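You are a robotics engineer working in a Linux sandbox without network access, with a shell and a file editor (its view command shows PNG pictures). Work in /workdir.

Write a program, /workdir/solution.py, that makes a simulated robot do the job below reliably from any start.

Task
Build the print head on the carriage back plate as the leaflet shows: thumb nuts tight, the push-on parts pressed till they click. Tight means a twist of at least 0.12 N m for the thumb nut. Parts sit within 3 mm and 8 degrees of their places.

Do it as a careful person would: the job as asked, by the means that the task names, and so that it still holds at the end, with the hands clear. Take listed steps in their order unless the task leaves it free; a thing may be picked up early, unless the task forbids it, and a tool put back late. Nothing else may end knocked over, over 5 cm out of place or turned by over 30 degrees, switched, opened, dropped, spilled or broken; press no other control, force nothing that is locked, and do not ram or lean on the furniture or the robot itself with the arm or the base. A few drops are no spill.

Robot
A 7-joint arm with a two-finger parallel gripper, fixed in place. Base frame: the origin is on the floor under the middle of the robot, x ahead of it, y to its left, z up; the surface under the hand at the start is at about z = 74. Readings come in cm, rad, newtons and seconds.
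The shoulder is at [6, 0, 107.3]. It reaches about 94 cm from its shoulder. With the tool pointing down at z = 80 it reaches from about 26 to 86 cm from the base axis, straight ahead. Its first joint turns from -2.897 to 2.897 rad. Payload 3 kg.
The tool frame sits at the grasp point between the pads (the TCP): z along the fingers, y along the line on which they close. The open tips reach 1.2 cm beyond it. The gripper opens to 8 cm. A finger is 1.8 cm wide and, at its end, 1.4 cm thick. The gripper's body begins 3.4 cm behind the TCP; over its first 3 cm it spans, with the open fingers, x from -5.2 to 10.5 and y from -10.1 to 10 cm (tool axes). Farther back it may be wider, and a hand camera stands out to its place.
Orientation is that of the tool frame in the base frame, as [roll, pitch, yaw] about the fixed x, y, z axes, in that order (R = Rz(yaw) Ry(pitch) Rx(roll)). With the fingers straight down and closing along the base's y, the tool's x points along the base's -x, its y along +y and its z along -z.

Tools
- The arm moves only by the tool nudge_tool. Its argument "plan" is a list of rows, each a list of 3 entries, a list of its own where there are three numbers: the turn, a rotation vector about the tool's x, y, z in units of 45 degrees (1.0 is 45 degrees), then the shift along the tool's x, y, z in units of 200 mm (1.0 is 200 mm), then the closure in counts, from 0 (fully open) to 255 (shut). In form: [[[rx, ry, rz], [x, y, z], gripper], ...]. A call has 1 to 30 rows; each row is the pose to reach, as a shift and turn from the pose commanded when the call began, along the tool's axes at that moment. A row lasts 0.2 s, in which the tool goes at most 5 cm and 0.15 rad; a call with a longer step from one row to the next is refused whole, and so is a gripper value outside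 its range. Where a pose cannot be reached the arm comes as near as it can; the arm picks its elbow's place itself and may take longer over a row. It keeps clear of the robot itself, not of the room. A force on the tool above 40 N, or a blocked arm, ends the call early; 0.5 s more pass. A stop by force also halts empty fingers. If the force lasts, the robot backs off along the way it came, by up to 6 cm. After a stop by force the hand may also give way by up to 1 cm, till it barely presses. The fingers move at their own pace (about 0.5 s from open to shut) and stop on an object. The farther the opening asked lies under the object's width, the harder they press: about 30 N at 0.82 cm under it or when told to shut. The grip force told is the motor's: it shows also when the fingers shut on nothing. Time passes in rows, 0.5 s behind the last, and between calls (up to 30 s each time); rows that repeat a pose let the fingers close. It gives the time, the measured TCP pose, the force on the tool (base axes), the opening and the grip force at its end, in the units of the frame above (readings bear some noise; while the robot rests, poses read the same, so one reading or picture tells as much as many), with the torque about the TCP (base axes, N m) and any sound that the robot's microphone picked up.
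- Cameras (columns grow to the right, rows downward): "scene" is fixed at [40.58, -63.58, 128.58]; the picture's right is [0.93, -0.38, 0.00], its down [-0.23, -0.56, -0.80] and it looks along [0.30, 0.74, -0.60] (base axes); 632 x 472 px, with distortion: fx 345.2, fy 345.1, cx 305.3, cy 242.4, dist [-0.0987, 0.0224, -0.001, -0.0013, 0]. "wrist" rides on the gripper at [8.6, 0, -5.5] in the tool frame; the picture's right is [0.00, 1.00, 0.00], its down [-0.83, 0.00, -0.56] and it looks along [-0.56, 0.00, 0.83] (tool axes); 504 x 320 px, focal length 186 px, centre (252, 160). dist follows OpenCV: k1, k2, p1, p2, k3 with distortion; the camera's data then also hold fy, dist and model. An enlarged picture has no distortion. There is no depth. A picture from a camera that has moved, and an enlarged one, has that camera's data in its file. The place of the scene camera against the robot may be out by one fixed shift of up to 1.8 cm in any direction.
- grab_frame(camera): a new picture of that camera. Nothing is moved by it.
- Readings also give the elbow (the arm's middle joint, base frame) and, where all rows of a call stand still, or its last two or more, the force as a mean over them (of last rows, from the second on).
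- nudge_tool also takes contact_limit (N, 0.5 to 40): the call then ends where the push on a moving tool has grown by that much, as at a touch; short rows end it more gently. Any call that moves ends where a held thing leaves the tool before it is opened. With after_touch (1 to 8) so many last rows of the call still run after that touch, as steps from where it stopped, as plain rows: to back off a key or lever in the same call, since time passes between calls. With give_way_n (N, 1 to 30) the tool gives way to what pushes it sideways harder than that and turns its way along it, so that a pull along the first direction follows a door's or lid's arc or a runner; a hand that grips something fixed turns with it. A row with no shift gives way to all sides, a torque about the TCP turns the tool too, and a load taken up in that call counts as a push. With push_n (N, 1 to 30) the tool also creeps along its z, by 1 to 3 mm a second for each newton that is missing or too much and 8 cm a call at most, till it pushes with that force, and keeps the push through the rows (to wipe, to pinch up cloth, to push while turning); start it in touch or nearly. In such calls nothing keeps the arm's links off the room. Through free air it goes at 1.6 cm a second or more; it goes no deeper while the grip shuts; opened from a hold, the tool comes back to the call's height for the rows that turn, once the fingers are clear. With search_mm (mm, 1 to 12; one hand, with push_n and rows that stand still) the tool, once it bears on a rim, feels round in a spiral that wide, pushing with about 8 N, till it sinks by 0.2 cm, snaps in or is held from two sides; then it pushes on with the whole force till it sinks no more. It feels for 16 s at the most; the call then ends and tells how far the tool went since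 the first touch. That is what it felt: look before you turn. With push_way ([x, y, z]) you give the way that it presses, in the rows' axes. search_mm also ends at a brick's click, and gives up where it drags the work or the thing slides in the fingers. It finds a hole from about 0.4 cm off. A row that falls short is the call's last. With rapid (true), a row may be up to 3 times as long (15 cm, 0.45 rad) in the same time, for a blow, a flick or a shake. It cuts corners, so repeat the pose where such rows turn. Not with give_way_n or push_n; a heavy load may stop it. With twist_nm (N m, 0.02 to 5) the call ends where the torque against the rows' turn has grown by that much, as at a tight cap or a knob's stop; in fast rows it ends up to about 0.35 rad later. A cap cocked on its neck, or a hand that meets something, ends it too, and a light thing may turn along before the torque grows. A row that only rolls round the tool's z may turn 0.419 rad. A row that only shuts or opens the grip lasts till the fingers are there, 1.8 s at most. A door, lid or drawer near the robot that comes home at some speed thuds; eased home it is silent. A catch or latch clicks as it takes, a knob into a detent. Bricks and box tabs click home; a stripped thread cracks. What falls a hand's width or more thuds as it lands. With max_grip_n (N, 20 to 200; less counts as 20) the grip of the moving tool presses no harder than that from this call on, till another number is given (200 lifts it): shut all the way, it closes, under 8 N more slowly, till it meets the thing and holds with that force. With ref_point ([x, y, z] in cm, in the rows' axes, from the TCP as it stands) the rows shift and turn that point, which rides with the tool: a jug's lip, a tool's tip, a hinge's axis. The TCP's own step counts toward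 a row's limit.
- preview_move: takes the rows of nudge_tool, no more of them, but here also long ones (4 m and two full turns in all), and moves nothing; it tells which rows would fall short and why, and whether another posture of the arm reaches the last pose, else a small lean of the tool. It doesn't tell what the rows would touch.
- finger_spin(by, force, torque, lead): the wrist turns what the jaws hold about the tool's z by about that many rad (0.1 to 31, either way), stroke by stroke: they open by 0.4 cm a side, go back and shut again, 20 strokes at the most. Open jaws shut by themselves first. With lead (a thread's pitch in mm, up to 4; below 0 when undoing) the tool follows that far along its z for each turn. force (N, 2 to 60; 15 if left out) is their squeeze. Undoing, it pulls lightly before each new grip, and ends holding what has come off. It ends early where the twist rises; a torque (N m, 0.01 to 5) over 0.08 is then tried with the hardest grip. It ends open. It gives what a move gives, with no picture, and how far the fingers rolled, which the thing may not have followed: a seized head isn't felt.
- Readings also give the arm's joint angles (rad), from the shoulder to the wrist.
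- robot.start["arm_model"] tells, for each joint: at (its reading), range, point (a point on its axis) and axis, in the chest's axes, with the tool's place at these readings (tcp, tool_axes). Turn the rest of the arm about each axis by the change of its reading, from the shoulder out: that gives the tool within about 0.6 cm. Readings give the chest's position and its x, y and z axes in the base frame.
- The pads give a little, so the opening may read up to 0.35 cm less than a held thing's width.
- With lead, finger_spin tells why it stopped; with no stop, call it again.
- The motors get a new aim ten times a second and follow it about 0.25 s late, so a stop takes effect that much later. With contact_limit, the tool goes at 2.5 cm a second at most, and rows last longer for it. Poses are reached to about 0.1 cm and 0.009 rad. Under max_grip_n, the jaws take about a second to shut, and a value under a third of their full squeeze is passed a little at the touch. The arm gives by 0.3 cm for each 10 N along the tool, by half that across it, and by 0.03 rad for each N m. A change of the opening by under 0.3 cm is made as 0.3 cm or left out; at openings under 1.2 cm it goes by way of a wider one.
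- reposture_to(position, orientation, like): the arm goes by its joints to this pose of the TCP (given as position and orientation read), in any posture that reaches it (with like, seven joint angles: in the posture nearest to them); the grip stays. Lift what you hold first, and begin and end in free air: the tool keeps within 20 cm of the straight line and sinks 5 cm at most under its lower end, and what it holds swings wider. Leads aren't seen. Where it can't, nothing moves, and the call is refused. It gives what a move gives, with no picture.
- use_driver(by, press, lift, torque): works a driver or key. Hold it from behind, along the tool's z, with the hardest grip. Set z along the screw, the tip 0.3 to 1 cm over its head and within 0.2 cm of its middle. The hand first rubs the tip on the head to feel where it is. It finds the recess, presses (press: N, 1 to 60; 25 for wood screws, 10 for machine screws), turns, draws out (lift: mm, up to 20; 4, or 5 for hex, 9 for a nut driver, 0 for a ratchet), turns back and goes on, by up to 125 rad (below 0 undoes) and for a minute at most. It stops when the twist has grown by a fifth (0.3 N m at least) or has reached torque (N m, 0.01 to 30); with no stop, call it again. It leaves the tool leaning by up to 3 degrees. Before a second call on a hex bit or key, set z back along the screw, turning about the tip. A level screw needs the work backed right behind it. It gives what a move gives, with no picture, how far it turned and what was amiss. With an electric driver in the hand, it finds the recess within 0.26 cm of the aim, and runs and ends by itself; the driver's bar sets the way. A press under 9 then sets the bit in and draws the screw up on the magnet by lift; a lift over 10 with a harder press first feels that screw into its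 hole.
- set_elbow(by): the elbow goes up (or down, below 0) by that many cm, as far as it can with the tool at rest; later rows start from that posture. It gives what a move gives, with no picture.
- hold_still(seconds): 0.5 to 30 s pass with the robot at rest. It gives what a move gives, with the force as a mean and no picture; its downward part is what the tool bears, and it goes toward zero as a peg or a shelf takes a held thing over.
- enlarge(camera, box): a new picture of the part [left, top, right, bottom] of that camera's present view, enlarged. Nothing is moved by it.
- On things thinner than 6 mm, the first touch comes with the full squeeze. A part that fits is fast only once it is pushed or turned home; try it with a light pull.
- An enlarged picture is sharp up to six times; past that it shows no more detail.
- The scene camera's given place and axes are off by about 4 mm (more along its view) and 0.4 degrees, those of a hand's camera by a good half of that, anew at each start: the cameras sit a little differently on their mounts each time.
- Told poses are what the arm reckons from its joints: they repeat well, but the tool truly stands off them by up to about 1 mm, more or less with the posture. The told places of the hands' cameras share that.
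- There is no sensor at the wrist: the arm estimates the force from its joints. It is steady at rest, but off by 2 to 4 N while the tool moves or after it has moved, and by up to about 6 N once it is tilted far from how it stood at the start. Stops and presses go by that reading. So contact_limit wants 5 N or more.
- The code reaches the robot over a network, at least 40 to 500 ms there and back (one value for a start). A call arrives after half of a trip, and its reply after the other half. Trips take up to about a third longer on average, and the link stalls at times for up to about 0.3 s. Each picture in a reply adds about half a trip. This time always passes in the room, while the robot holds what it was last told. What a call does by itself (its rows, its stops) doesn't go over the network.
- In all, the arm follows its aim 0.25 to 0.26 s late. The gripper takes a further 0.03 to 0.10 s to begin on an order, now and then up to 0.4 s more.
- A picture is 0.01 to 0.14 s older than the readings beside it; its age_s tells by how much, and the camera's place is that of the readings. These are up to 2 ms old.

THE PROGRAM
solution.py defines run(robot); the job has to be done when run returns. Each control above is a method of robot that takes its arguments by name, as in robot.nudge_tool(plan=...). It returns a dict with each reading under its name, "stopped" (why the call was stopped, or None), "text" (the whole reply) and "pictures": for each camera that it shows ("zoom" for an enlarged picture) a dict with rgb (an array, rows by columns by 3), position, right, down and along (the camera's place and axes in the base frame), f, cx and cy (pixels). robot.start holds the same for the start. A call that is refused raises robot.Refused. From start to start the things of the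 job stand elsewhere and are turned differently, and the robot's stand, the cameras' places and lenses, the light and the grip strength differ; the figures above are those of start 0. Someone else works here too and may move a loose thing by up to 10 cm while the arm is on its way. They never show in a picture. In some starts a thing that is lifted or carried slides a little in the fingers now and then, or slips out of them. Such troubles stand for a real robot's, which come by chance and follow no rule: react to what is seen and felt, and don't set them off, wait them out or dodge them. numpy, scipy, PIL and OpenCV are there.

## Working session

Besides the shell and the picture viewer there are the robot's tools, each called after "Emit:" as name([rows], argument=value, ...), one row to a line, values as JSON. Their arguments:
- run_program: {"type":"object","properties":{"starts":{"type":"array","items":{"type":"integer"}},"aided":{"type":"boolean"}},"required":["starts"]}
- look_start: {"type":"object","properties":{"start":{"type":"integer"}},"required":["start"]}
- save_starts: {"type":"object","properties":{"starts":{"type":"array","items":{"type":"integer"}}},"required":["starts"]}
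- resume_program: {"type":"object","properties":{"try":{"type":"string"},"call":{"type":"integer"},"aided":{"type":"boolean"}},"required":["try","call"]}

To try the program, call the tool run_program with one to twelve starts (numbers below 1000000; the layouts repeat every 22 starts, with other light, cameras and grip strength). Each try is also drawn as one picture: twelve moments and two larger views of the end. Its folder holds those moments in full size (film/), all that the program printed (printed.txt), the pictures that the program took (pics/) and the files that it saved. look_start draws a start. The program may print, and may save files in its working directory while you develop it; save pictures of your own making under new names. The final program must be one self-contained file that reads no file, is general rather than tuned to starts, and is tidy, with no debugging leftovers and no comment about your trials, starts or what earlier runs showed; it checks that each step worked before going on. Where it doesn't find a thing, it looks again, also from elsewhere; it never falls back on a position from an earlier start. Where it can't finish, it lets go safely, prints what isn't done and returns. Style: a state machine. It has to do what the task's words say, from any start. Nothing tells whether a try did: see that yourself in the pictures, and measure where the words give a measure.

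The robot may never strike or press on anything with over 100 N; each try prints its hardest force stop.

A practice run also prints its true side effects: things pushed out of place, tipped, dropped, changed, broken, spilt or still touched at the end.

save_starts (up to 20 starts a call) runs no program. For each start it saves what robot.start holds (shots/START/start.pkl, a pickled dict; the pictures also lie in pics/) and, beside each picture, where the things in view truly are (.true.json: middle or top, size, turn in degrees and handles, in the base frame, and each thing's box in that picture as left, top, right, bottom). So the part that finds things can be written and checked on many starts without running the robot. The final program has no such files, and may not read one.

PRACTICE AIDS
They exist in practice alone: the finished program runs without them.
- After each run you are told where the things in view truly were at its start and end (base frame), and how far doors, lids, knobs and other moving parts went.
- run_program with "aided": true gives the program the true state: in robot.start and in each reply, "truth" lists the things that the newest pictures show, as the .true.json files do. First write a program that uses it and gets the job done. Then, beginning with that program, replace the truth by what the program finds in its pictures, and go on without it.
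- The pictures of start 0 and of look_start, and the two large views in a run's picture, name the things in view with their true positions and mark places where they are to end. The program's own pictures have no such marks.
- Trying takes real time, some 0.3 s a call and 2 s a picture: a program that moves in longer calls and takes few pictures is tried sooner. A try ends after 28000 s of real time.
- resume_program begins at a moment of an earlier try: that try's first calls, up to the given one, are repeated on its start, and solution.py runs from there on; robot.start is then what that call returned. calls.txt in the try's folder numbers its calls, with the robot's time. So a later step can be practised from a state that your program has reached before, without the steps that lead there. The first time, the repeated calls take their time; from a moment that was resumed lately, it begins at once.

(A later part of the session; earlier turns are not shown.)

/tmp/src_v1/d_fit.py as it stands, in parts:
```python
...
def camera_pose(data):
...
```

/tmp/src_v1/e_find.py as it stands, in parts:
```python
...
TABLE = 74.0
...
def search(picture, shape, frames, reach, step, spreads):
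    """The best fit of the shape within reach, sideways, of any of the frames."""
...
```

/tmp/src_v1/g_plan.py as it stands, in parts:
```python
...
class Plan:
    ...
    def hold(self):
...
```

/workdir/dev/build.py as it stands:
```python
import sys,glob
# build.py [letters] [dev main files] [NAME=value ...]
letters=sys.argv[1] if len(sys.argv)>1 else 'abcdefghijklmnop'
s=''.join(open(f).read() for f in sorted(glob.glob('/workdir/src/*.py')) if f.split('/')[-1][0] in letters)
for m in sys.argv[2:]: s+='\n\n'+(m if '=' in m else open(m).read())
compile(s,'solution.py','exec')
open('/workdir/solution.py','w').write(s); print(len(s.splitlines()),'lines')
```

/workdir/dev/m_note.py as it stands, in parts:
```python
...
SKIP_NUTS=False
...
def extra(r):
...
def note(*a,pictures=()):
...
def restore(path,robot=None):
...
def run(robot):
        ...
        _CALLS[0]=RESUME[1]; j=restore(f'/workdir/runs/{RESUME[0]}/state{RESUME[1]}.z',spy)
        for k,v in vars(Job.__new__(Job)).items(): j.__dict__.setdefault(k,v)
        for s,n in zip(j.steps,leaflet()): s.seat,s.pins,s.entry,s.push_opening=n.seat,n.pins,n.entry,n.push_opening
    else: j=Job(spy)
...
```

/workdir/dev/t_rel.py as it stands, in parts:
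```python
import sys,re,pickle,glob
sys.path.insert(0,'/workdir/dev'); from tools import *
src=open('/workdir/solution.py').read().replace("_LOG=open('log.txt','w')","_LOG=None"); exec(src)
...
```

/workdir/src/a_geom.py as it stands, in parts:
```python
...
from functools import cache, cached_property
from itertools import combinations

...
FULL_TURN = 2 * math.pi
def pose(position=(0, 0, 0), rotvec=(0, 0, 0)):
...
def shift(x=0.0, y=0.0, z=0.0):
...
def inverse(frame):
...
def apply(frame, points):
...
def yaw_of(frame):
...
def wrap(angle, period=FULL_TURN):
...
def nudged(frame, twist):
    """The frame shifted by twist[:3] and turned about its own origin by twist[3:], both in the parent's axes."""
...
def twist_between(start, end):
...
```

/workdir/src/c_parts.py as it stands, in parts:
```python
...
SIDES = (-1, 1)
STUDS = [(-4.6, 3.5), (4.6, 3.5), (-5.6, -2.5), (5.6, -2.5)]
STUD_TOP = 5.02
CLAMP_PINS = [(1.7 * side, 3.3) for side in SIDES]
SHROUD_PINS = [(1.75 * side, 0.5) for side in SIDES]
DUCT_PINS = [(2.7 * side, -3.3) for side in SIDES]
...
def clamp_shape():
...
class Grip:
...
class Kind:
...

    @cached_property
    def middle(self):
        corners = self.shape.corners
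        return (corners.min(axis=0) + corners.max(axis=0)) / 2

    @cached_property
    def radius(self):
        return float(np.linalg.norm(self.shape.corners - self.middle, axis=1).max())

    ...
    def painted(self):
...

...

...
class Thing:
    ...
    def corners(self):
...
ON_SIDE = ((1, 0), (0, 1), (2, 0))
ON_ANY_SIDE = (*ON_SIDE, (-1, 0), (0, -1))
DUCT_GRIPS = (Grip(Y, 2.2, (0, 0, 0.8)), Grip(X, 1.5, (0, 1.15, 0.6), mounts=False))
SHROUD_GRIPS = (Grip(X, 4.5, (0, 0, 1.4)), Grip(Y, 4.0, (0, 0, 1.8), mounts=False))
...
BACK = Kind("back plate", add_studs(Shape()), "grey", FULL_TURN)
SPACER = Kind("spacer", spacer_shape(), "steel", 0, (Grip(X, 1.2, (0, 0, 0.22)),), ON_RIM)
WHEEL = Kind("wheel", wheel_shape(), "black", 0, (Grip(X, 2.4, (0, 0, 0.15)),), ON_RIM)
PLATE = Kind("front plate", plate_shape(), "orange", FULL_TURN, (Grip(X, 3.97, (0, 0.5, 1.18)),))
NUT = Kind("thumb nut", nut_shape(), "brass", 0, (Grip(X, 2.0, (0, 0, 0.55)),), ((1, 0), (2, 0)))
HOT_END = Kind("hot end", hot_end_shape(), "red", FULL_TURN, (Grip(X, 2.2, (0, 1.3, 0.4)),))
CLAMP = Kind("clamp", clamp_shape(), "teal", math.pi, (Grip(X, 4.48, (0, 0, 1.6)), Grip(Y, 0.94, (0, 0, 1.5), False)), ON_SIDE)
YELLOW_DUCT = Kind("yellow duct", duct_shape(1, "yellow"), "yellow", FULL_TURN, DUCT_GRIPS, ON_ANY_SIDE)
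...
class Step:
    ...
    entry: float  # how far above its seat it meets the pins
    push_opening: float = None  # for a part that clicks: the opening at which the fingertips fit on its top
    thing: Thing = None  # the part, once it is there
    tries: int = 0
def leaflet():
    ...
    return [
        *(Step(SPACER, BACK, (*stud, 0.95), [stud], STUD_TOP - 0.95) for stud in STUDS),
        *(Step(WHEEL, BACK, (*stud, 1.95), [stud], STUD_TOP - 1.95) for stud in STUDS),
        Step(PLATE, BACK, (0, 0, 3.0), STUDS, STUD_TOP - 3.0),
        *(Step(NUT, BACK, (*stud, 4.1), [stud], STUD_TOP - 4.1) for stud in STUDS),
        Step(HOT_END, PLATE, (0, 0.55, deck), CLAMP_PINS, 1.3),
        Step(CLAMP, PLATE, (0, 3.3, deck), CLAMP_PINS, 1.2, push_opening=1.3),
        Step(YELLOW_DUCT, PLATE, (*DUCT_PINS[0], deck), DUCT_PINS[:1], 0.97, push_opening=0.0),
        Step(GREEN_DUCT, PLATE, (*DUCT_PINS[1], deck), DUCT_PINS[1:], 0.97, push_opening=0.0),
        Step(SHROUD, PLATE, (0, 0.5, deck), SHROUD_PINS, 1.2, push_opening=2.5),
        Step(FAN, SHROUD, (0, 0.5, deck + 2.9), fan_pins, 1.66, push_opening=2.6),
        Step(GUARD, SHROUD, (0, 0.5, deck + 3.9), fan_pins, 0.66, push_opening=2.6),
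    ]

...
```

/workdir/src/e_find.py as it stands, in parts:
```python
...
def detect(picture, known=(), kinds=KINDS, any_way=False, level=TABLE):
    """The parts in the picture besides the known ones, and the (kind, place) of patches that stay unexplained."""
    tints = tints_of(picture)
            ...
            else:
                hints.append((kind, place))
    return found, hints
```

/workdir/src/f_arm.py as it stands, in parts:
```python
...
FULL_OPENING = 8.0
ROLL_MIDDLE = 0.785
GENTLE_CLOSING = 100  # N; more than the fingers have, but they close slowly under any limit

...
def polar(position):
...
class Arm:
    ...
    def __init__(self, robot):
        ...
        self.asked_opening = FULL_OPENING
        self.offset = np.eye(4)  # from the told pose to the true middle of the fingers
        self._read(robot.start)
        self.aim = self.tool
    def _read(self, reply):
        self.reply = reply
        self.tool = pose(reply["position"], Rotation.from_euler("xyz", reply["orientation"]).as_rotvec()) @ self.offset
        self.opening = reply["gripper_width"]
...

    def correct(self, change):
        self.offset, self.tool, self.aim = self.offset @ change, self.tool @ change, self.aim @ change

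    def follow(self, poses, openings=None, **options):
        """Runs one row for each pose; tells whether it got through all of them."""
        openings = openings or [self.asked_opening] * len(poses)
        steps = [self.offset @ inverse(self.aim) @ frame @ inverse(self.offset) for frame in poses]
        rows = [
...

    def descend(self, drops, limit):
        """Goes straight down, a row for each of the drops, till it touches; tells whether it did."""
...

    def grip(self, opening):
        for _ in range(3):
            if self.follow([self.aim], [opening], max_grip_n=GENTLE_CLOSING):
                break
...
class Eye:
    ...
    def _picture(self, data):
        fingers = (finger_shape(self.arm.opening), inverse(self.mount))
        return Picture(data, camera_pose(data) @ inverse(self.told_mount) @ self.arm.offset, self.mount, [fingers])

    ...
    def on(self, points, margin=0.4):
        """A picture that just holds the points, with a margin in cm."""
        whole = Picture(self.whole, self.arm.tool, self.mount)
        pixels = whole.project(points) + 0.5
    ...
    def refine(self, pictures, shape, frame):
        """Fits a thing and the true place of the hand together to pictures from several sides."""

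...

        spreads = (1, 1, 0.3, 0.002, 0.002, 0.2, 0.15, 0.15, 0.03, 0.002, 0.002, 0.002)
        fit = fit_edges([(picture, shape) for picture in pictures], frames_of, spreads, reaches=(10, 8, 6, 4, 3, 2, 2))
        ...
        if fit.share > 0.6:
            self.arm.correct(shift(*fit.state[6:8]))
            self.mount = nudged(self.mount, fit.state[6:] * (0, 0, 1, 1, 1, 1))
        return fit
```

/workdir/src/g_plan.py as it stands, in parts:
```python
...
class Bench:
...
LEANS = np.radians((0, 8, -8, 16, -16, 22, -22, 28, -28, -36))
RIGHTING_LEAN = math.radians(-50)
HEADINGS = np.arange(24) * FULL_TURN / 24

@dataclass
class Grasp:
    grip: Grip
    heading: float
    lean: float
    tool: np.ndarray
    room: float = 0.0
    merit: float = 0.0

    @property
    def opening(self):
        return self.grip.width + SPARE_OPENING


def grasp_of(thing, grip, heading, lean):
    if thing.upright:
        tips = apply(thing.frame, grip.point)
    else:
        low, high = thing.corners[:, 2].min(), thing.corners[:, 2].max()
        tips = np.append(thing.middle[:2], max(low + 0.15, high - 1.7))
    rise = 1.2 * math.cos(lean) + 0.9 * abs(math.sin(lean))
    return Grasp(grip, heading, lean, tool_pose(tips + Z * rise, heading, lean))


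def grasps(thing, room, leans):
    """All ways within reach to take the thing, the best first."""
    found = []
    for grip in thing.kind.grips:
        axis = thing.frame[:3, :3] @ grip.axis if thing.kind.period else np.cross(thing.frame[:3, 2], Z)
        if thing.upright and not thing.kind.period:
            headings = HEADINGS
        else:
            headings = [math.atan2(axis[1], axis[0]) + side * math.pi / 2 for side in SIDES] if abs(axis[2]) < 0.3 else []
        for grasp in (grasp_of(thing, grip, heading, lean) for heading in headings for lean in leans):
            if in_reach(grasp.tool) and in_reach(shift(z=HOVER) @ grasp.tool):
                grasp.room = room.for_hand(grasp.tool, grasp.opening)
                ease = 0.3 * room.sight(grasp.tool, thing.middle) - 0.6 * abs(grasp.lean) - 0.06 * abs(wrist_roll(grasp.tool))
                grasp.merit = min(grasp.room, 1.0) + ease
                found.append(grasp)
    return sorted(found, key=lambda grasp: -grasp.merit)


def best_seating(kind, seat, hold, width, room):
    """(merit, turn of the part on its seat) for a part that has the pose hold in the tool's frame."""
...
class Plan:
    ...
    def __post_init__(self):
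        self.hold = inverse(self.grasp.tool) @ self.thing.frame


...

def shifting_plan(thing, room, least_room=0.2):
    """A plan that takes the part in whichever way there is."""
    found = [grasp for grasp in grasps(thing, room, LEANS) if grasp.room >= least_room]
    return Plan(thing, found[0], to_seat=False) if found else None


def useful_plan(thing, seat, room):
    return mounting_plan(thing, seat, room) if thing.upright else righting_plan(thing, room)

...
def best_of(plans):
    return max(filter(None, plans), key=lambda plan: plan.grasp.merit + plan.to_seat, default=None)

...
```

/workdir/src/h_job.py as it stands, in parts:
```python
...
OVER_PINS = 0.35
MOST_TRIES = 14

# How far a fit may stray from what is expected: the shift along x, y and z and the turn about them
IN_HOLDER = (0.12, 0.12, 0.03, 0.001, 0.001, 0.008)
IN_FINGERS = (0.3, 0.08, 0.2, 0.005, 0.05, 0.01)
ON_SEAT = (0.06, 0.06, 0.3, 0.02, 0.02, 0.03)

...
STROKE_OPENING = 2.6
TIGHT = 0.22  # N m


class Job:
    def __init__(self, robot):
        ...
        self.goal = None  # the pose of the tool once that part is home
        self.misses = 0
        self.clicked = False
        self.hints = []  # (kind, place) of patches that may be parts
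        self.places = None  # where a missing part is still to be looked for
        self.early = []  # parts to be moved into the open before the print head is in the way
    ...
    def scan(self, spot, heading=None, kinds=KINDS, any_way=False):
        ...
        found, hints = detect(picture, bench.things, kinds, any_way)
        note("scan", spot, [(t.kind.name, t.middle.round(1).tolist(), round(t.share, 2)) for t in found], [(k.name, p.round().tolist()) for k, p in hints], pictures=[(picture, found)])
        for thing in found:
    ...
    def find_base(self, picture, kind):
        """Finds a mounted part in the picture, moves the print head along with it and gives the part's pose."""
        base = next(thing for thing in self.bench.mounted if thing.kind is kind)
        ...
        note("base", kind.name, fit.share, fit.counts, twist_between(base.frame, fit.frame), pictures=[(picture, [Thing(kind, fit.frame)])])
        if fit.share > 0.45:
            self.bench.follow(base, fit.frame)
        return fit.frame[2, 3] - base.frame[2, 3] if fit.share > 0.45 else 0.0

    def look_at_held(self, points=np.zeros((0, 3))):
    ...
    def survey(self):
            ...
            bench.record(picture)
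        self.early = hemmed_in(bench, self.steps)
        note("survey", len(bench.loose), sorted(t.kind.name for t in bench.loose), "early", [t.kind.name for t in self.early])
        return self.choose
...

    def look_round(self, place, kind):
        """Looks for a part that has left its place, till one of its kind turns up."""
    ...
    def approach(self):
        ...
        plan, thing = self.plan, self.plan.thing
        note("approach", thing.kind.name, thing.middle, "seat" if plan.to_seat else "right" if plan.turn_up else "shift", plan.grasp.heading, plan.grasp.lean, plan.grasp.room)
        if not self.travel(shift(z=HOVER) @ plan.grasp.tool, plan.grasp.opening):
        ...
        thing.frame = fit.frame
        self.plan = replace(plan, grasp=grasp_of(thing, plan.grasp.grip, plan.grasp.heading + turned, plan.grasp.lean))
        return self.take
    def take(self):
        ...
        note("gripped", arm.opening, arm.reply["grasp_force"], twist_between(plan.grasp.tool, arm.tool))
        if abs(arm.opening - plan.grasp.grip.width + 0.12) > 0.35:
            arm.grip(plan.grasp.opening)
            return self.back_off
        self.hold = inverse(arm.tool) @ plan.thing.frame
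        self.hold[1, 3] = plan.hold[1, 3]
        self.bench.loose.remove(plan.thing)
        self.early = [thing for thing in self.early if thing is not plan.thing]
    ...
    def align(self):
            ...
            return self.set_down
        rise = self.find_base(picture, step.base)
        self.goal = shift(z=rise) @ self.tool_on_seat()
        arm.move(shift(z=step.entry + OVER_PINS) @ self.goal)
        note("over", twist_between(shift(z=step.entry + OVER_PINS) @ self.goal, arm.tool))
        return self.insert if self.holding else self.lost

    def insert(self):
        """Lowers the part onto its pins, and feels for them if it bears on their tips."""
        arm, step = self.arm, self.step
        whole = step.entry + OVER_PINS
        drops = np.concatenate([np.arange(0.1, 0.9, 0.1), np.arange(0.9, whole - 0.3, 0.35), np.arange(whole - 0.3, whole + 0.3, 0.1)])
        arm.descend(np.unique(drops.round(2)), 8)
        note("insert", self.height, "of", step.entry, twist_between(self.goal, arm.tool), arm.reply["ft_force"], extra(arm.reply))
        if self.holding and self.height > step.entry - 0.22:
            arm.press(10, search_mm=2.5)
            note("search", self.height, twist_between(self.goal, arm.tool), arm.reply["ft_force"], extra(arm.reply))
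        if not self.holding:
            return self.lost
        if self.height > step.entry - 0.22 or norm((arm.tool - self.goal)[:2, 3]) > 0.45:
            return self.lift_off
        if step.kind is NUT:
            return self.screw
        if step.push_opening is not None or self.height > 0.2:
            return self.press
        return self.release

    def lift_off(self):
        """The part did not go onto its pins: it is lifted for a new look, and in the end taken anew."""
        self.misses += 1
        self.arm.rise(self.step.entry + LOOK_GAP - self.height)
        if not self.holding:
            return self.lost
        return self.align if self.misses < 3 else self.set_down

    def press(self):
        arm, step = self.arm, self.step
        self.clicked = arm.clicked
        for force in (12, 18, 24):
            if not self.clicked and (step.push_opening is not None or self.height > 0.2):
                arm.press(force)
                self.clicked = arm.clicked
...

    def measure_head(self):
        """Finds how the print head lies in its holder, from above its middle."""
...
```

View /tmp/m.png

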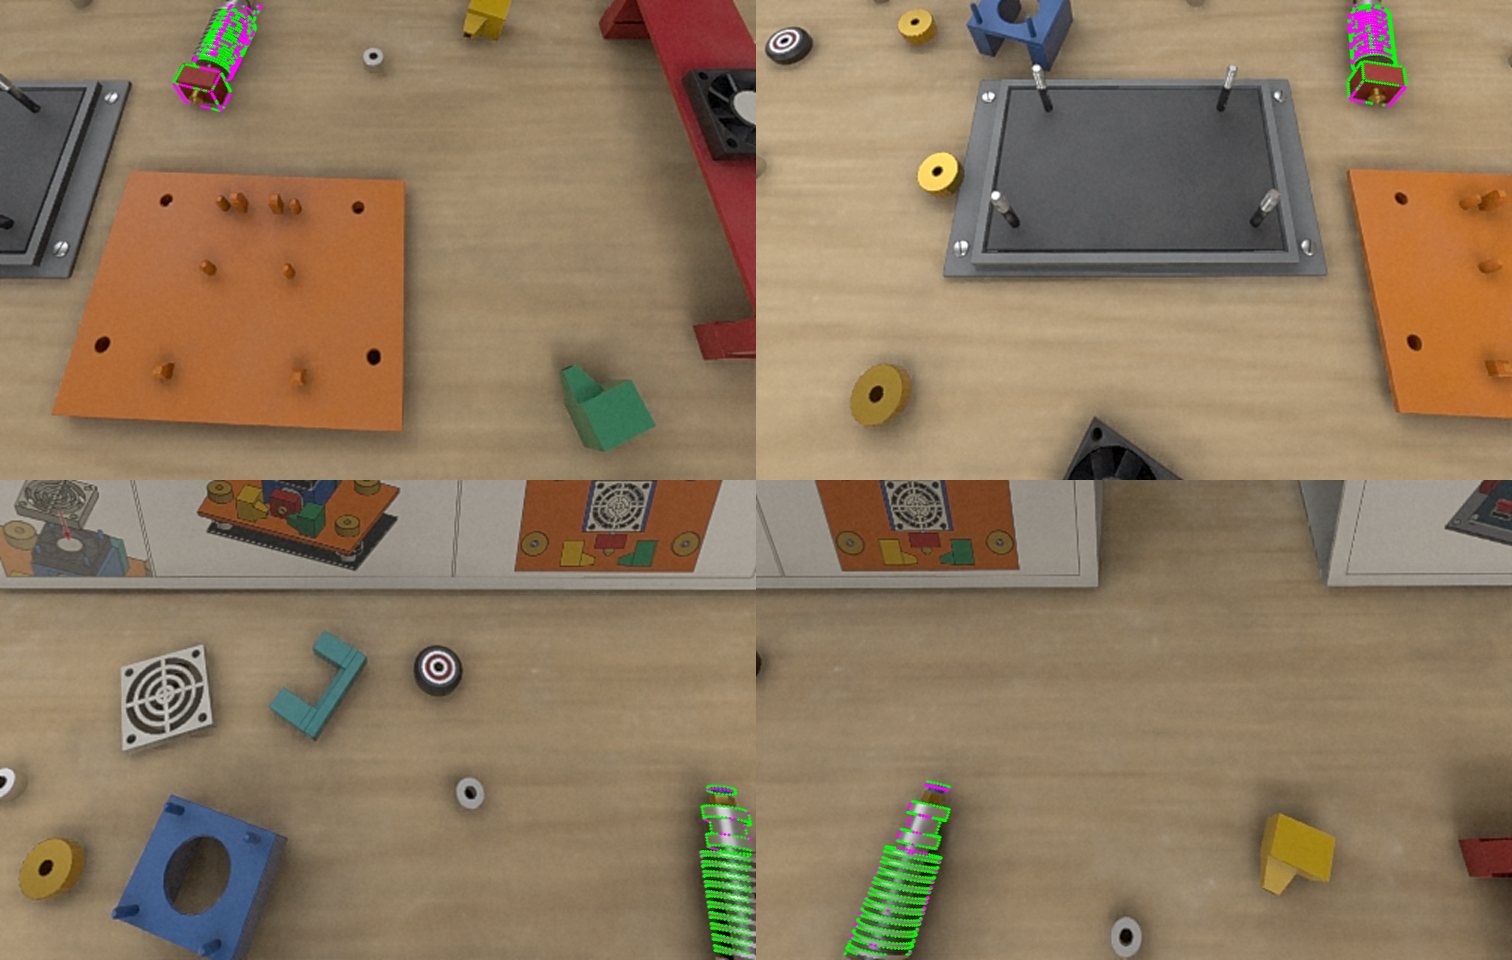

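```bash
cd /workdir; cat > dev/ed.py <<'E'
import glob
def sub(letter,a,b):
    p=glob.glob(f'/workdir/src/{letter}_*.py')[0] if len(letter)==1 else letter
    s=open(p).read(); assert s.count(a)==1,(p,a,s.count(a)); open(p,'w').write(s.replace(a,b))
def between(letter,start,end,new):
    p=glob.glob(f'/workdir/src/{letter}_*.py')[0]
    s=open(p).read(); assert s.count(start)==1,(start,s.count(start)); i=s.index(start); j=s.index(end,i) if end else len(s)
    open(p,'w').write(s[:i]+new+s[j:])
E
python3 - <<'E'
import sys; sys.path.insert(0,'/workdir/dev')
from ed import *
# arm: readings are the tool pose
sub('f','''        self.offset = np.eye(4)  # from the told pose to the true middle of the fingers
''','')
sub('f',".as_rotvec()) @ self.offset",".as_rotvec())")
sub('f','''    def correct(self, change):
        self.offset, self.tool, self.aim = self.offset @ change, self.tool @ change, self.aim @ change

''','')
sub('f',"[self.offset @ inverse(self.aim) @ frame @ inverse(self.offset) for frame in poses]","[inverse(self.aim) @ frame for frame in poses]")
sub('f',"camera_pose(data) @ inverse(self.told_mount) @ self.arm.offset, self.mount","self.arm.tool, self.mount")
sub('f','''the true place of the hand together''','''the camera's place on the hand together''')
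sub('f','''            self.arm.correct(shift(*fit.state[6:8]))
            self.mount = nudged(self.mount, fit.state[6:] * (0, 0, 1, 1, 1, 1))
''','''            self.mount = nudged(self.mount, fit.state[6:])
''')
sub('f',"0.2, 0.15, 0.15, 0.03,","0.2, 0.01, 0.01, 0.01,")
between('f','    def descend(','    def grip(','''    def descend(self, drops, limit, aside=(0, 0)):
        """Goes straight down, a row for each of the drops, till it touches; tells whether it did."""
        start = shift(*aside) @ self.aim
        if not self.follow([shift(z=-drop) @ start for drop in drops], contact_limit=limit):
            self.aim = shift(z=self.tool[2, 3] - start[2, 3]) @ start
        return self.stopped

    def press(self, force, rows=5):
        """Pushes along the fingers with a force."""
        start = self.aim
        self.follow([start] * rows, push_n=force)
        self.aim = shift(z=self.tool[2, 3] - start[2, 3]) @ start

''')
sub('f','''    def grip(self, opening):
        for _ in range(3):
            if self.follow([self.aim], [opening], max_grip_n=GENTLE_CLOSING):''','''    def grip(self, opening, force=FIRM_GRIP):
        for _ in range(3):
            if self.follow([self.aim], [opening], max_grip_n=force):''')
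sub('f',"GENTLE_CLOSING = 100","FIRM_GRIP = 100")
# parts
sub('c','''CLAMP = Kind("clamp", clamp_shape(), "teal", math.pi, (Grip(X, 4.48, (0, 0, 1.6)), Grip(Y, 0.94, (0, 0, 1.5), False)), ON_SIDE)''','''CLAMP = Kind("clamp", clamp_shape(), "teal", math.pi, CLAMP_GRIPS, ON_SIDE)''')
sub('c','''DUCT_GRIPS = (''','''CLAMP_GRIPS = (
    Grip(X, 4.48, (0, 0, 1.6)),
    Grip(Y, 0.94, (0, 0, 1.5), mounts=False),
    *(Grip(Z, 2.58, (1.7 * side, 0, 1.29), mounts=False) for side in SIDES),
)
DUCT_GRIPS = (''')
sub('c',"Grip(X, 1.5, (0, 1.15, 0.6), mounts=False)","Grip(X, 1.5, (0, 1.15, 0.6), mounts=False)")
sub('c','''        *(Step(SPACER, BACK, (*stud, 0.95), [stud], STUD_TOP - 0.95) for stud in STUDS),
        *(Step(WHEEL, BACK, (*stud, 1.95), [stud], STUD_TOP - 1.95) for stud in STUDS),
        Step(PLATE, BACK, (0, 0, 3.0), STUDS, STUD_TOP - 3.0),
        *(Step(NUT, BACK, (*stud, 4.1), [stud], STUD_TOP - 4.1) for stud in STUDS),
        Step(HOT_END, PLATE, (0, 0.55, deck), CLAMP_PINS, 1.3),
        Step(CLAMP, PLATE, (0, 3.3, deck), CLAMP_PINS, 1.2, push_opening=1.3),
        Step(YELLOW_DUCT, PLATE, (*DUCT_PINS[0], deck), DUCT_PINS[:1], 0.97, push_opening=0.0),
        Step(GREEN_DUCT, PLATE, (*DUCT_PINS[1], deck), DUCT_PINS[1:], 0.97, push_opening=0.0),
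        Step(SHROUD, PLATE, (0, 0.5, deck), SHROUD_PINS, 1.2, push_opening=2.5),
        Step(FAN, SHROUD, (0, 0.5, deck + 2.9), fan_pins, 1.66, push_opening=2.6),
        Step(GUARD, SHROUD, (0, 0.5, deck + 3.9), fan_pins, 0.66, push_opening=2.6),
''','''        *(Step(SPACER, BACK, (*stud, 1.0), [stud], STUD_TOP - 1.0, 0.75) for stud in STUDS),
        *(Step(WHEEL, BACK, (*stud, 2.0), [stud], STUD_TOP - 2.0, 1.0) for stud in STUDS),
        Step(PLATE, BACK, (0, 0, 3.0), STUDS, STUD_TOP - 3.0, 0.0),
        *(Step(NUT, BACK, (*stud, 4.1), [stud], STUD_TOP - 4.1, None) for stud in STUDS),
        Step(HOT_END, PLATE, (0, 0.55, deck), CLAMP_PINS, 1.3, 0.0),
        Step(CLAMP, PLATE, (0, 3.3, deck), CLAMP_PINS, 1.2, 1.3, clicks=True),
        Step(YELLOW_DUCT, PLATE, (*DUCT_PINS[0], deck), DUCT_PINS[:1], 0.97, 0.0, clicks=True),
        Step(GREEN_DUCT, PLATE, (*DUCT_PINS[1], deck), DUCT_PINS[1:], 0.97, 0.0, clicks=True),
        Step(SHROUD, PLATE, (0, 0.5, deck), SHROUD_PINS, 1.2, 2.5, clicks=True),
        Step(FAN, SHROUD, (0, 0.5, deck + 2.9), fan_pins, 1.66, 2.6, clicks=True),
        Step(GUARD, SHROUD, (0, 0.5, deck + 3.9), fan_pins, 0.66, 2.6, clicks=True),
''')
sub('c','''    push_opening: float = None  # for a part that clicks: the opening at which the fingertips fit on its top
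''','''    push_opening: float  # the opening at which the fingertips fit on its top
    clicks: bool = False
''')
# hints are things
sub('e',"and the (kind, place) of patches that stay unexplained","and the doubtful ones")
sub('e',"hints.append((kind, place))","hints.append(thing)")
# plan
between('g','@dataclass\nclass Grasp','def best_seating','''@dataclass
class Grasp:
    grip: Grip
    heading: float
    lean: float
    skew: float  # the angle by which the closing fingers turn the part
    tool: np.ndarray
    room: float = 0.0
    merit: float = 0.0

    @property
    def opening(self):
        return self.grip.width / math.cos(self.skew) + 2.8 * abs(math.tan(self.skew)) + SPARE_OPENING


def grasp_of(thing, grip, heading, lean, skew):
    tips = apply(thing.frame, grip.point)
    if not thing.upright:
        low, high = thing.corners[:, 2].min(), thing.corners[:, 2].max()
        tips = np.append((tips if grip.axis[2] else thing.middle)[:2], max(low + 0.15, high - 1.7))
    rise = 1.2 * math.cos(lean) + 0.9 * abs(math.sin(lean))
    return Grasp(grip, heading, lean, skew, tool_pose(tips + Z * rise, heading, lean))


def grasps(thing, room, leans, skews=(0,)):
    """All ways within reach to take the thing, the best first."""
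    found = []
    for grip in thing.kind.grips:
        axis = thing.frame[:3, :3] @ grip.axis if thing.kind.period else np.cross(thing.frame[:3, 2], Z)
        if thing.upright and not thing.kind.period:
            headings = HEADINGS
        else:
            headings = [math.atan2(axis[1], axis[0]) + side * math.pi / 2 for side in SIDES] if abs(axis[2]) < 0.3 else []
        for heading, lean, skew in product(headings, leans, skews):
            grasp = grasp_of(thing, grip, heading + skew, lean, skew)
            if grasp.opening <= FULL_OPENING and in_reach(grasp.tool) and in_reach(shift(z=HOVER) @ grasp.tool):
                grasp.room = room.for_hand(grasp.tool, grasp.opening)
                effort = 0.6 * abs(lean) + abs(skew) + 0.06 * abs(wrist_roll(grasp.tool))
                grasp.merit = min(grasp.room, 1.0) + 0.3 * room.sight(grasp.tool, thing.middle) - effort
                found.append(grasp)
    return sorted(found, key=lambda grasp: -grasp.merit)


''')
sub('g',"        self.hold = inverse(self.grasp.tool) @ self.thing.frame\n","        self.hold = inverse(nudged(self.grasp.tool, np.append(np.zeros(5), -self.grasp.skew))) @ self.thing.frame\n")
sub('g','''def shifting_plan(thing, room, least_room=0.2):
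    """A plan that takes the part in whichever way there is."""
    found = [grasp for grasp in grasps(thing, room, LEANS) if grasp.room >= least_room]
    return Plan(thing, found[0], to_seat=False) if found else None
''','''def shifting_plan(thing, room, least_room=0.2):
    """A plan that takes the part in whichever way there is."""
    for skews in ((0,), SKEWS):
        for grasp in grasps(thing, room, LEANS, skews):
            if grasp.room >= least_room:
                return Plan(thing, grasp, to_seat=False)
    return None
''')
sub('g',"RIGHTING_LEAN =","SKEWS = np.radians((-50, -40, -30, -20, -10, 10, 20, 30, 40, 50))\nRIGHTING_LEAN =")
sub('g',"plan.grasp.merit + plan.to_seat,","plan.grasp.merit + plan.to_seat + plan.thing.share,")
sub('a',"from itertools import combinations","from itertools import combinations, product")

# job
sub('h',"MOST_TRIES = 14\n",'''MOST_TRIES = 14
DITHERS = ((0, 0), (0, 0), (0.1, 0), (-0.1, 0), (0, 0.08), (0, -0.08))  # added to the aim after each miss of the pins
SEAT_TOLERANCE = 0.17
''')
sub('h',"ON_SEAT = (0.06, 0.06, 0.3, 0.02, 0.02, 0.03)","ON_SEAT = (0.03, 0.03, 0.3, 0.02, 0.02, 0.03)")
sub('h',"        self.hints = []  # (kind, place) of patches that may be parts\n","        self.hints = []  # doubtful sightings of parts\n")
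sub('h',"[(k.name, p.round().tolist()) for k, p in hints]","[(t.kind.name, t.middle[:2].round().tolist(), round(t.share, 2)) for t in hints if t.share > 0.4]")
sub('h','''        if fit.share > 0.45:
            self.bench.follow(base, fit.frame)
        return fit.frame[2, 3] - base.frame[2, 3] if fit.share > 0.45 else 0.0
''','''        if fit.share > 0.55 and fit.counts[0] >= 25:
            self.bench.follow(base, fit.frame)
''')
sub('h',"and gives the part's pose.",".")
sub('h',"moves the print head along with it .","and moves the print head along with it.")
between('h','''        self.early = hemmed_in(bench, self.steps)
        note("survey"''','    def look_round','''        return self.follow_hints

    def missing(self, kind):
        return sum(step.kind is kind and step.thing is None for step in self.steps) > sum(thing.kind is kind for thing in self.bench.loose)

    def follow_hints(self):
        """Looks straight at the doubtful sightings of parts that are still missing."""
        for hint in sorted(self.hints, key=lambda hint: -hint.share)[:40]:
            if hint.share > 0.4 and self.missing(hint.kind):
                self.scan(hint.middle * (1, 1, 0) + Z * TABLE, polar(hint.middle)[1] + 0.3)
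        self.early = hemmed_in(self.bench, self.steps)
        note("survey", len(self.bench.loose), "missing", [k.name for k in KINDS if self.missing(k)], "early", [t.kind.name for t in self.early])
        return self.choose

    def look_again(self):
        """Looks for the part that is missing, first where it is likeliest to be."""
        kind, frame = self.step.kind, self.bench.holder.frame
        if self.places is None:
            self.places = [hint.middle * (1, 1, 0) + Z * TABLE for hint in self.hints if hint.kind is kind][-4:]
            self.places += [apply(frame, (*spot, 0)) for spot in SURVEY_SPOTS + OUTER_SPOTS]
        if not self.places:
            return self.give_up(f"no {kind.name} was found")
        spot = self.places.pop(0)
        self.scan(spot, polar(spot)[1] + 0.6, [kind], any_way=True)
        return self.choose

''')
sub('h',"plan.grasp.heading + turned, plan.grasp.lean))","plan.grasp.heading + turned, plan.grasp.lean, plan.grasp.skew))")
sub('h',"plan.grasp.heading, plan.grasp.lean, plan.grasp.room)","plan.grasp.heading, plan.grasp.lean, plan.grasp.skew, plan.grasp.room)")
sub('h','''        if abs(arm.opening - plan.grasp.grip.width + 0.12) > 0.35:''','''        if not -0.5 < arm.opening - plan.grasp.grip.width < 0.25 + 2 * abs(plan.grasp.skew):''')
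sub('h','''        self.hold = inverse(arm.tool) @ plan.thing.frame
        self.hold[1, 3] = plan.hold[1, 3]
''','''        self.hold = inverse(arm.tool) @ plan.grasp.tool @ plan.hold
        self.hold[1, 3] = plan.hold[1, 3]
''')
sub('h',"        self.misses = 0\n        return self.carry","        self.misses, self.fast = 0, False\n        return self.carry")
sub('h',"        self.clicked = False\n","        self.fast = False  # whether that part has clicked home or resists the twist\n")
between('h','        rise = self.find_base(picture, step.base)','    def measure_head','''        self.find_base(picture, step.base)
        self.goal = self.tool_on_seat() @ shift(*DITHERS[self.misses])
        arm.move(shift(z=step.entry + OVER_PINS) @ self.goal)
        note("over", twist_between(shift(z=step.entry + OVER_PINS) @ self.goal, arm.tool))
        return self.insert if self.holding else self.lost

    def lower(self, aside=(0, 0)):
        """Goes down to the seat or till something bears, slowly at the pins' tips and at the end."""
        heights = np.arange(self.height - 0.1, -0.3, -0.1)
        slow = (heights > self.step.entry - 0.5) | (heights < 0.3) | (np.arange(len(heights)) % 4 == 0)
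        if len(heights):
            self.arm.descend(self.height - heights[slow], 10, aside)
        self.fast |= self.arm.clicked
        note("lower", self.height, "of", self.step.entry, twist_between(self.goal, self.arm.tool), self.arm.reply["ft_force"], extra(self.arm.reply))

    def insert(self):
        """Lowers the part onto its pins."""
        arm, step = self.arm, self.step
        self.lower(0.6 * (self.goal - arm.tool)[:2, 3])
        if self.holding and self.height > step.entry - 0.25:
            arm.press(12, rows=3)
            note("nudge", self.height, twist_between(self.goal, arm.tool), arm.reply["ft_force"], extra(arm.reply))
            if self.holding and self.height > step.entry - 0.25:
                return self.lift_off
            self.fast |= arm.clicked
            self.lower()
        if not self.holding:
            return self.lost
        return self.start_nut if step.kind is NUT else self.press if step.clicks else self.release

    def lift_off(self):
        """The part bears on the tips of its pins: it is lifted for a new look, and in the end taken anew."""
        self.misses += 1
        self.arm.rise(self.step.entry + LOOK_GAP - self.height)
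        if not self.holding:
            return self.lost
        return self.align if self.misses < len(DITHERS) else self.set_down

    def press(self):
        """Presses the held part harder and harder till it clicks."""
        arm = self.arm
        for force in (14, 20, 26):
            if not self.fast:
                arm.press(force)
                self.fast = arm.clicked
                note("press", force, self.height, twist_between(self.goal, arm.tool), arm.reply["ft_force"], extra(arm.reply))
        return self.release

    def release(self):
        self.arm.grip(self.plan.grasp.grip.width + 0.5)
        self.hold, self.misses = None, 0
        self.arm.rise(self.step.entry + 2.5 - self.height)
        return self.verify

    def push(self):
        """Presses on the top of the part with the fingertips."""
        arm, step = self.arm, self.step
        top = apply(self.bench.seat_of(step), (0, 0, step.kind.top))
        tool = tool_pose(top + Z * 1.2, polar(top)[1] + ROLL_MIDDLE + wrist_roll(self.goal))
        arm.move(shift(z=step.entry + 0.5) @ tool, step.push_opening)
        arm.descend(np.linspace(0, step.entry + 0.7, 16)[1:], 8)
        self.fast |= arm.clicked
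        note("push touch", twist_between(tool, arm.tool), extra(arm.reply))
        for force in (20, 32) if step.clicks else (14,):
            if not self.fast:
                arm.press(force)
                self.fast = arm.clicked
                note("push", force, twist_between(tool, arm.tool), arm.reply["ft_force"], extra(arm.reply))
        arm.move(shift(z=step.entry + 2.5) @ tool)
        arm.grip(self.plan.grasp.opening)
        return self.verify

    def free_rolls(self):
        """The rolls of the wrist at which the open fingers round the nut keep clear of the plate's pins."""
        seat = self.bench.seat_of(self.step)
        x, y, _ = self.step.seat
        pin = min(CLAMP_PINS + DUCT_PINS, key=lambda pin: math.dist(pin, (x, y)))
        to_pin = yaw_of(seat) + math.atan2(pin[1] - y, pin[0] - x) - polar(seat[:3, 3])[1] - ROLL_MIDDLE
        return [roll for roll in np.arange(-STROKE_LIMIT, STROKE_LIMIT + 0.01, 0.05) if abs(wrap(roll - to_pin, math.pi)) < 1.0]

    def start_nut(self):
        """Turns the nut onto its thread before it is let go."""
        arm = self.arm
        axis = apply(arm.aim @ self.hold, (0, 0, 0))
        roll, rolls = wrist_roll(arm.aim), self.free_rolls()
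        end = max([rolls[0]] + [other for other in rolls if other < roll - 1.5])
        turns = np.linspace(0, end - roll, math.ceil(abs(end - roll) / 0.14) + 1)[1:]
        arm.follow([pose(axis, Z * angle) @ shift(*-axis) @ arm.aim for angle in turns], max_grip_n=NUT_GRIP)
        self.left = THREAD - (roll - end) * PITCH / FULL_TURN
        self.hold, self.misses = None, 0
        note("started", self.left, arm.opening, arm.reply["ft_force"], extra(arm.reply))
        return self.screw

    def screw(self):
        """Turns the nut stroke by stroke till it resists twice running."""
        arm, seat = self.arm, self.bench.seat_of(self.step)
        middle = polar(seat[:3, 3])[1] + ROLL_MIDDLE
        last, *_, first = self.free_rolls()

        def at(roll, tips):
            return tool_pose(seat[:3, 3] + Z * (tips + 1.2), middle + roll)

        def sweep(start, end, tips):
            return [at(roll, tips) for roll in np.linspace(start, end, math.ceil(abs(end - start) / 0.41) + 1)[1:]]

        stops = 0
        while stops < 2 and self.left > -0.7 * THREAD and not SKIP_NUTS:
            tips = NUT.grips[0].point[2] + max(self.left, 0)
            roll = wrist_roll(arm.aim)
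            back = [arm.aim, *path(arm.aim, at(roll, 1.5)), *sweep(roll, first, 1.5)]
            arm.follow(back, [STROKE_OPENING] * len(back))
            stroke = [at(first, tips)] * 3 + sweep(first, last, tips)
            arm.follow(stroke, [STROKE_OPENING] * 2 + [0] * (len(stroke) - 2), twist_nm=0.32 if self.left > 0.05 else TIGHT, max_grip_n=NUT_GRIP)
            rolled = first - wrist_roll(arm.tool)
            self.left -= rolled * PITCH / FULL_TURN
            stops = stops + 1 if arm.stopped and (stops == 0 or rolled < 2) else int(arm.stopped)
            note("stroke", self.left, rolled, stops, arm.opening, arm.reply["ft_force"], arm.reply["wrist_torque"], extra(arm.reply))
            if abs(arm.opening - 1.9) > 0.3:
                break
        self.fast = stops >= 2 or SKIP_NUTS
        arm.grip(STROKE_OPENING)
        arm.rise(3.2)
        return self.verify

    def above_seat(self, thing):
        """How far the part is above its seat, or None if it is not seen on its pins."""
        step = self.step
        picture = self.picture_of(thing, 0.8, thing.corners + Z * min(step.entry, 2.7))
        self.find_base(picture, step.base)
        self.block(picture, thing)
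        frames = [shift(z=height) @ thing.frame for height in np.arange(-0.1, step.entry + 0.1, 0.1)]
        fit = search(picture, step.kind.shape, frames, 0.1, 0.05, ON_SEAT)
        note("CHECK", step.kind.name, fit.share, fit.counts, twist_between(thing.frame, fit.frame), pictures=[(picture, [Thing(step.kind, fit.frame)])])
        if step.kind is PLATE and fit.share > 0.55:
            self.bench.follow(thing, fit.frame)
        return fit.frame[2, 3] - thing.frame[2, 3] if fit.share > 0.55 else None

    def verify(self):
        """Looks whether the part is on its seat, and goes on with it if it is not or if it is not fast."""
        step, bench = self.step, self.bench
        thing = Thing(step.kind, bench.seat_of(step))
        bench.mounted.append(thing)
        height = self.above_seat(thing)
        if height is None and self.travel(tool_pose(thing.middle + Z * 8, polar(thing.middle)[1] - 0.5), FULL_OPENING):
            height = self.above_seat(thing)
        if height is None:
            bench.mounted.remove(thing)
            return self.lost
        self.misses += 1
        seated = height < SEAT_TOLERANCE or (SKIP_NUTS and step.kind is NUT)
        if self.misses <= 3 and not (seated and (self.fast or not (step.clicks or step.kind is NUT))):
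            bench.mounted.remove(thing)
            self.left, self.fast = height, False
            return self.screw if step.kind is NUT else self.push
        step.thing = thing
        following = self.steps[(self.steps.index(step) + 1) % len(self.steps)]
        return self.measure_head if following.kind in (PLATE, HOT_END) else self.choose

''')
sub('h',"TIGHT = 0.22  # N m\n","TIGHT = 0.22  # N m\nNUT_GRIP = 30  # N; the pads then slip on the nut before its thread comes to harm\n")
sub('h',"        self.hints = []","        self.left = 0.0  # how far the nut has still to go down\n        self.hints = []")
sub('c','''    @cached_property
    def rests(self):''','''    @cached_property
    def top(self):
        """The height of the surface on which the part is pressed."""
        return self.painted[:, 2].max()

    @cached_property
    def rests(self):''')
sub('/workdir/dev/m_note.py',"s.seat,s.pins,s.entry,s.push_opening=n.seat,n.pins,n.entry,n.push_opening","vars(s).update({k:v for k,v in vars(n).items() if k not in('thing','tries')})")
sub('/workdir/dev/m_note.py',"for k,v in vars(Job.__new__(Job)).items(): j.__dict__.setdefault(k,v)","for k,v in vars(Job(spy) if 'pictures' in spy.start and 'wrist' in spy.start['pictures'] else Job.__new__(Job)).items(): j.__dict__.setdefault(k,v)")
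E
python3 dev/build.py abcdefgh dev/m_note.py SKIP_NUTS=True; cat > /tmp/t.py <<'E'
import sys,json; sys.path.insert(0,'/workdir/dev'); sys.argv=sys.argv[:1]
exec(open('/workdir/dev/t_rel.py').read())
for run,n in (('016_start0',29),('016_start1',41),('016_start1',271)):
    j=restore(f'/workdir/runs/{run}/state{n}.z'); b=j.bench; t0=time.time()
    steps=leaflet(); early=hemmed_in(b,steps); print([t.kind.name for t in early],time.time()-t0)
    for t in b.loose:
        if t.kind in (HOT_END,CLAMP):
            t0=time.time(); p=plan_for([t],b.seat_of([s for s in steps if s.kind is t.kind][0]),b)
            print(t.kind.name,p and (p.thing.kind.name,p.to_seat,p.turn_up,p.grasp.grip.axis,p.grasp.heading,p.grasp.lean,p.grasp.skew,p.grasp.room,p.grasp.opening,p.hold[:3,:3].round(2).tolist()),time.time()-t0)
E
python3 /tmp/t.py
```

```text
1978 lines
[] 0.8012106418609619
clamp ('clamp', False, False, array([0., 0., 1.]), 0.5617283117341008, np.float64(0.13962634015954636), 0, 0.2, 3.48, [[-0.99, -0.14, 0.0], [-0.0, -0.0, -1.0], [0.14, -0.99, 0.0]]) 0.020850658416748047
hot end ('hot end', False, False, array([1., 0., 0.]), np.float64(0.6901692073411759), np.float64(0.3839724354387525), np.float64(-0.5235987755982988), 1.0, 5.056921938165305, [[-0.0, -0.93, -0.37], [-1.0, -0.0, 0.0], [-0.0, 0.37, -0.93]]) 0.0479426383972168
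[] 0.7625443935394287
clamp ('clamp', False, False, array([0., 0., 1.]), -3.7036391060855753, np.float64(-0.13962634015954636), 0, 1.0, 3.48, [[0.99, 0.14, 0.0], [-0.0, -0.0, 1.0], [0.14, -0.99, -0.0]]) 0.022336721420288086
hot end ('hot end', True, False, array([1., 0., 0.]), -0.18315999202152122, np.float64(0.0), 0, 1.4, 3.1, [[-0.0, -1.0, 0.0], [-1.0, -0.0, -0.0], [0.0, -0.0, -1.0]]) 0.01219940185546875
[] 0.1198112964630127
clamp ('clamp', False, False, array([0., 0., 1.]), -3.7036391060855753, np.float64(-0.13962634015954636), 0, 1.0, 3.48, [[0.99, 0.14, 0.0], [-0.0, -0.0, 1.0], [0.14, -0.99, -0.0]]) 0.02201557159423828
```

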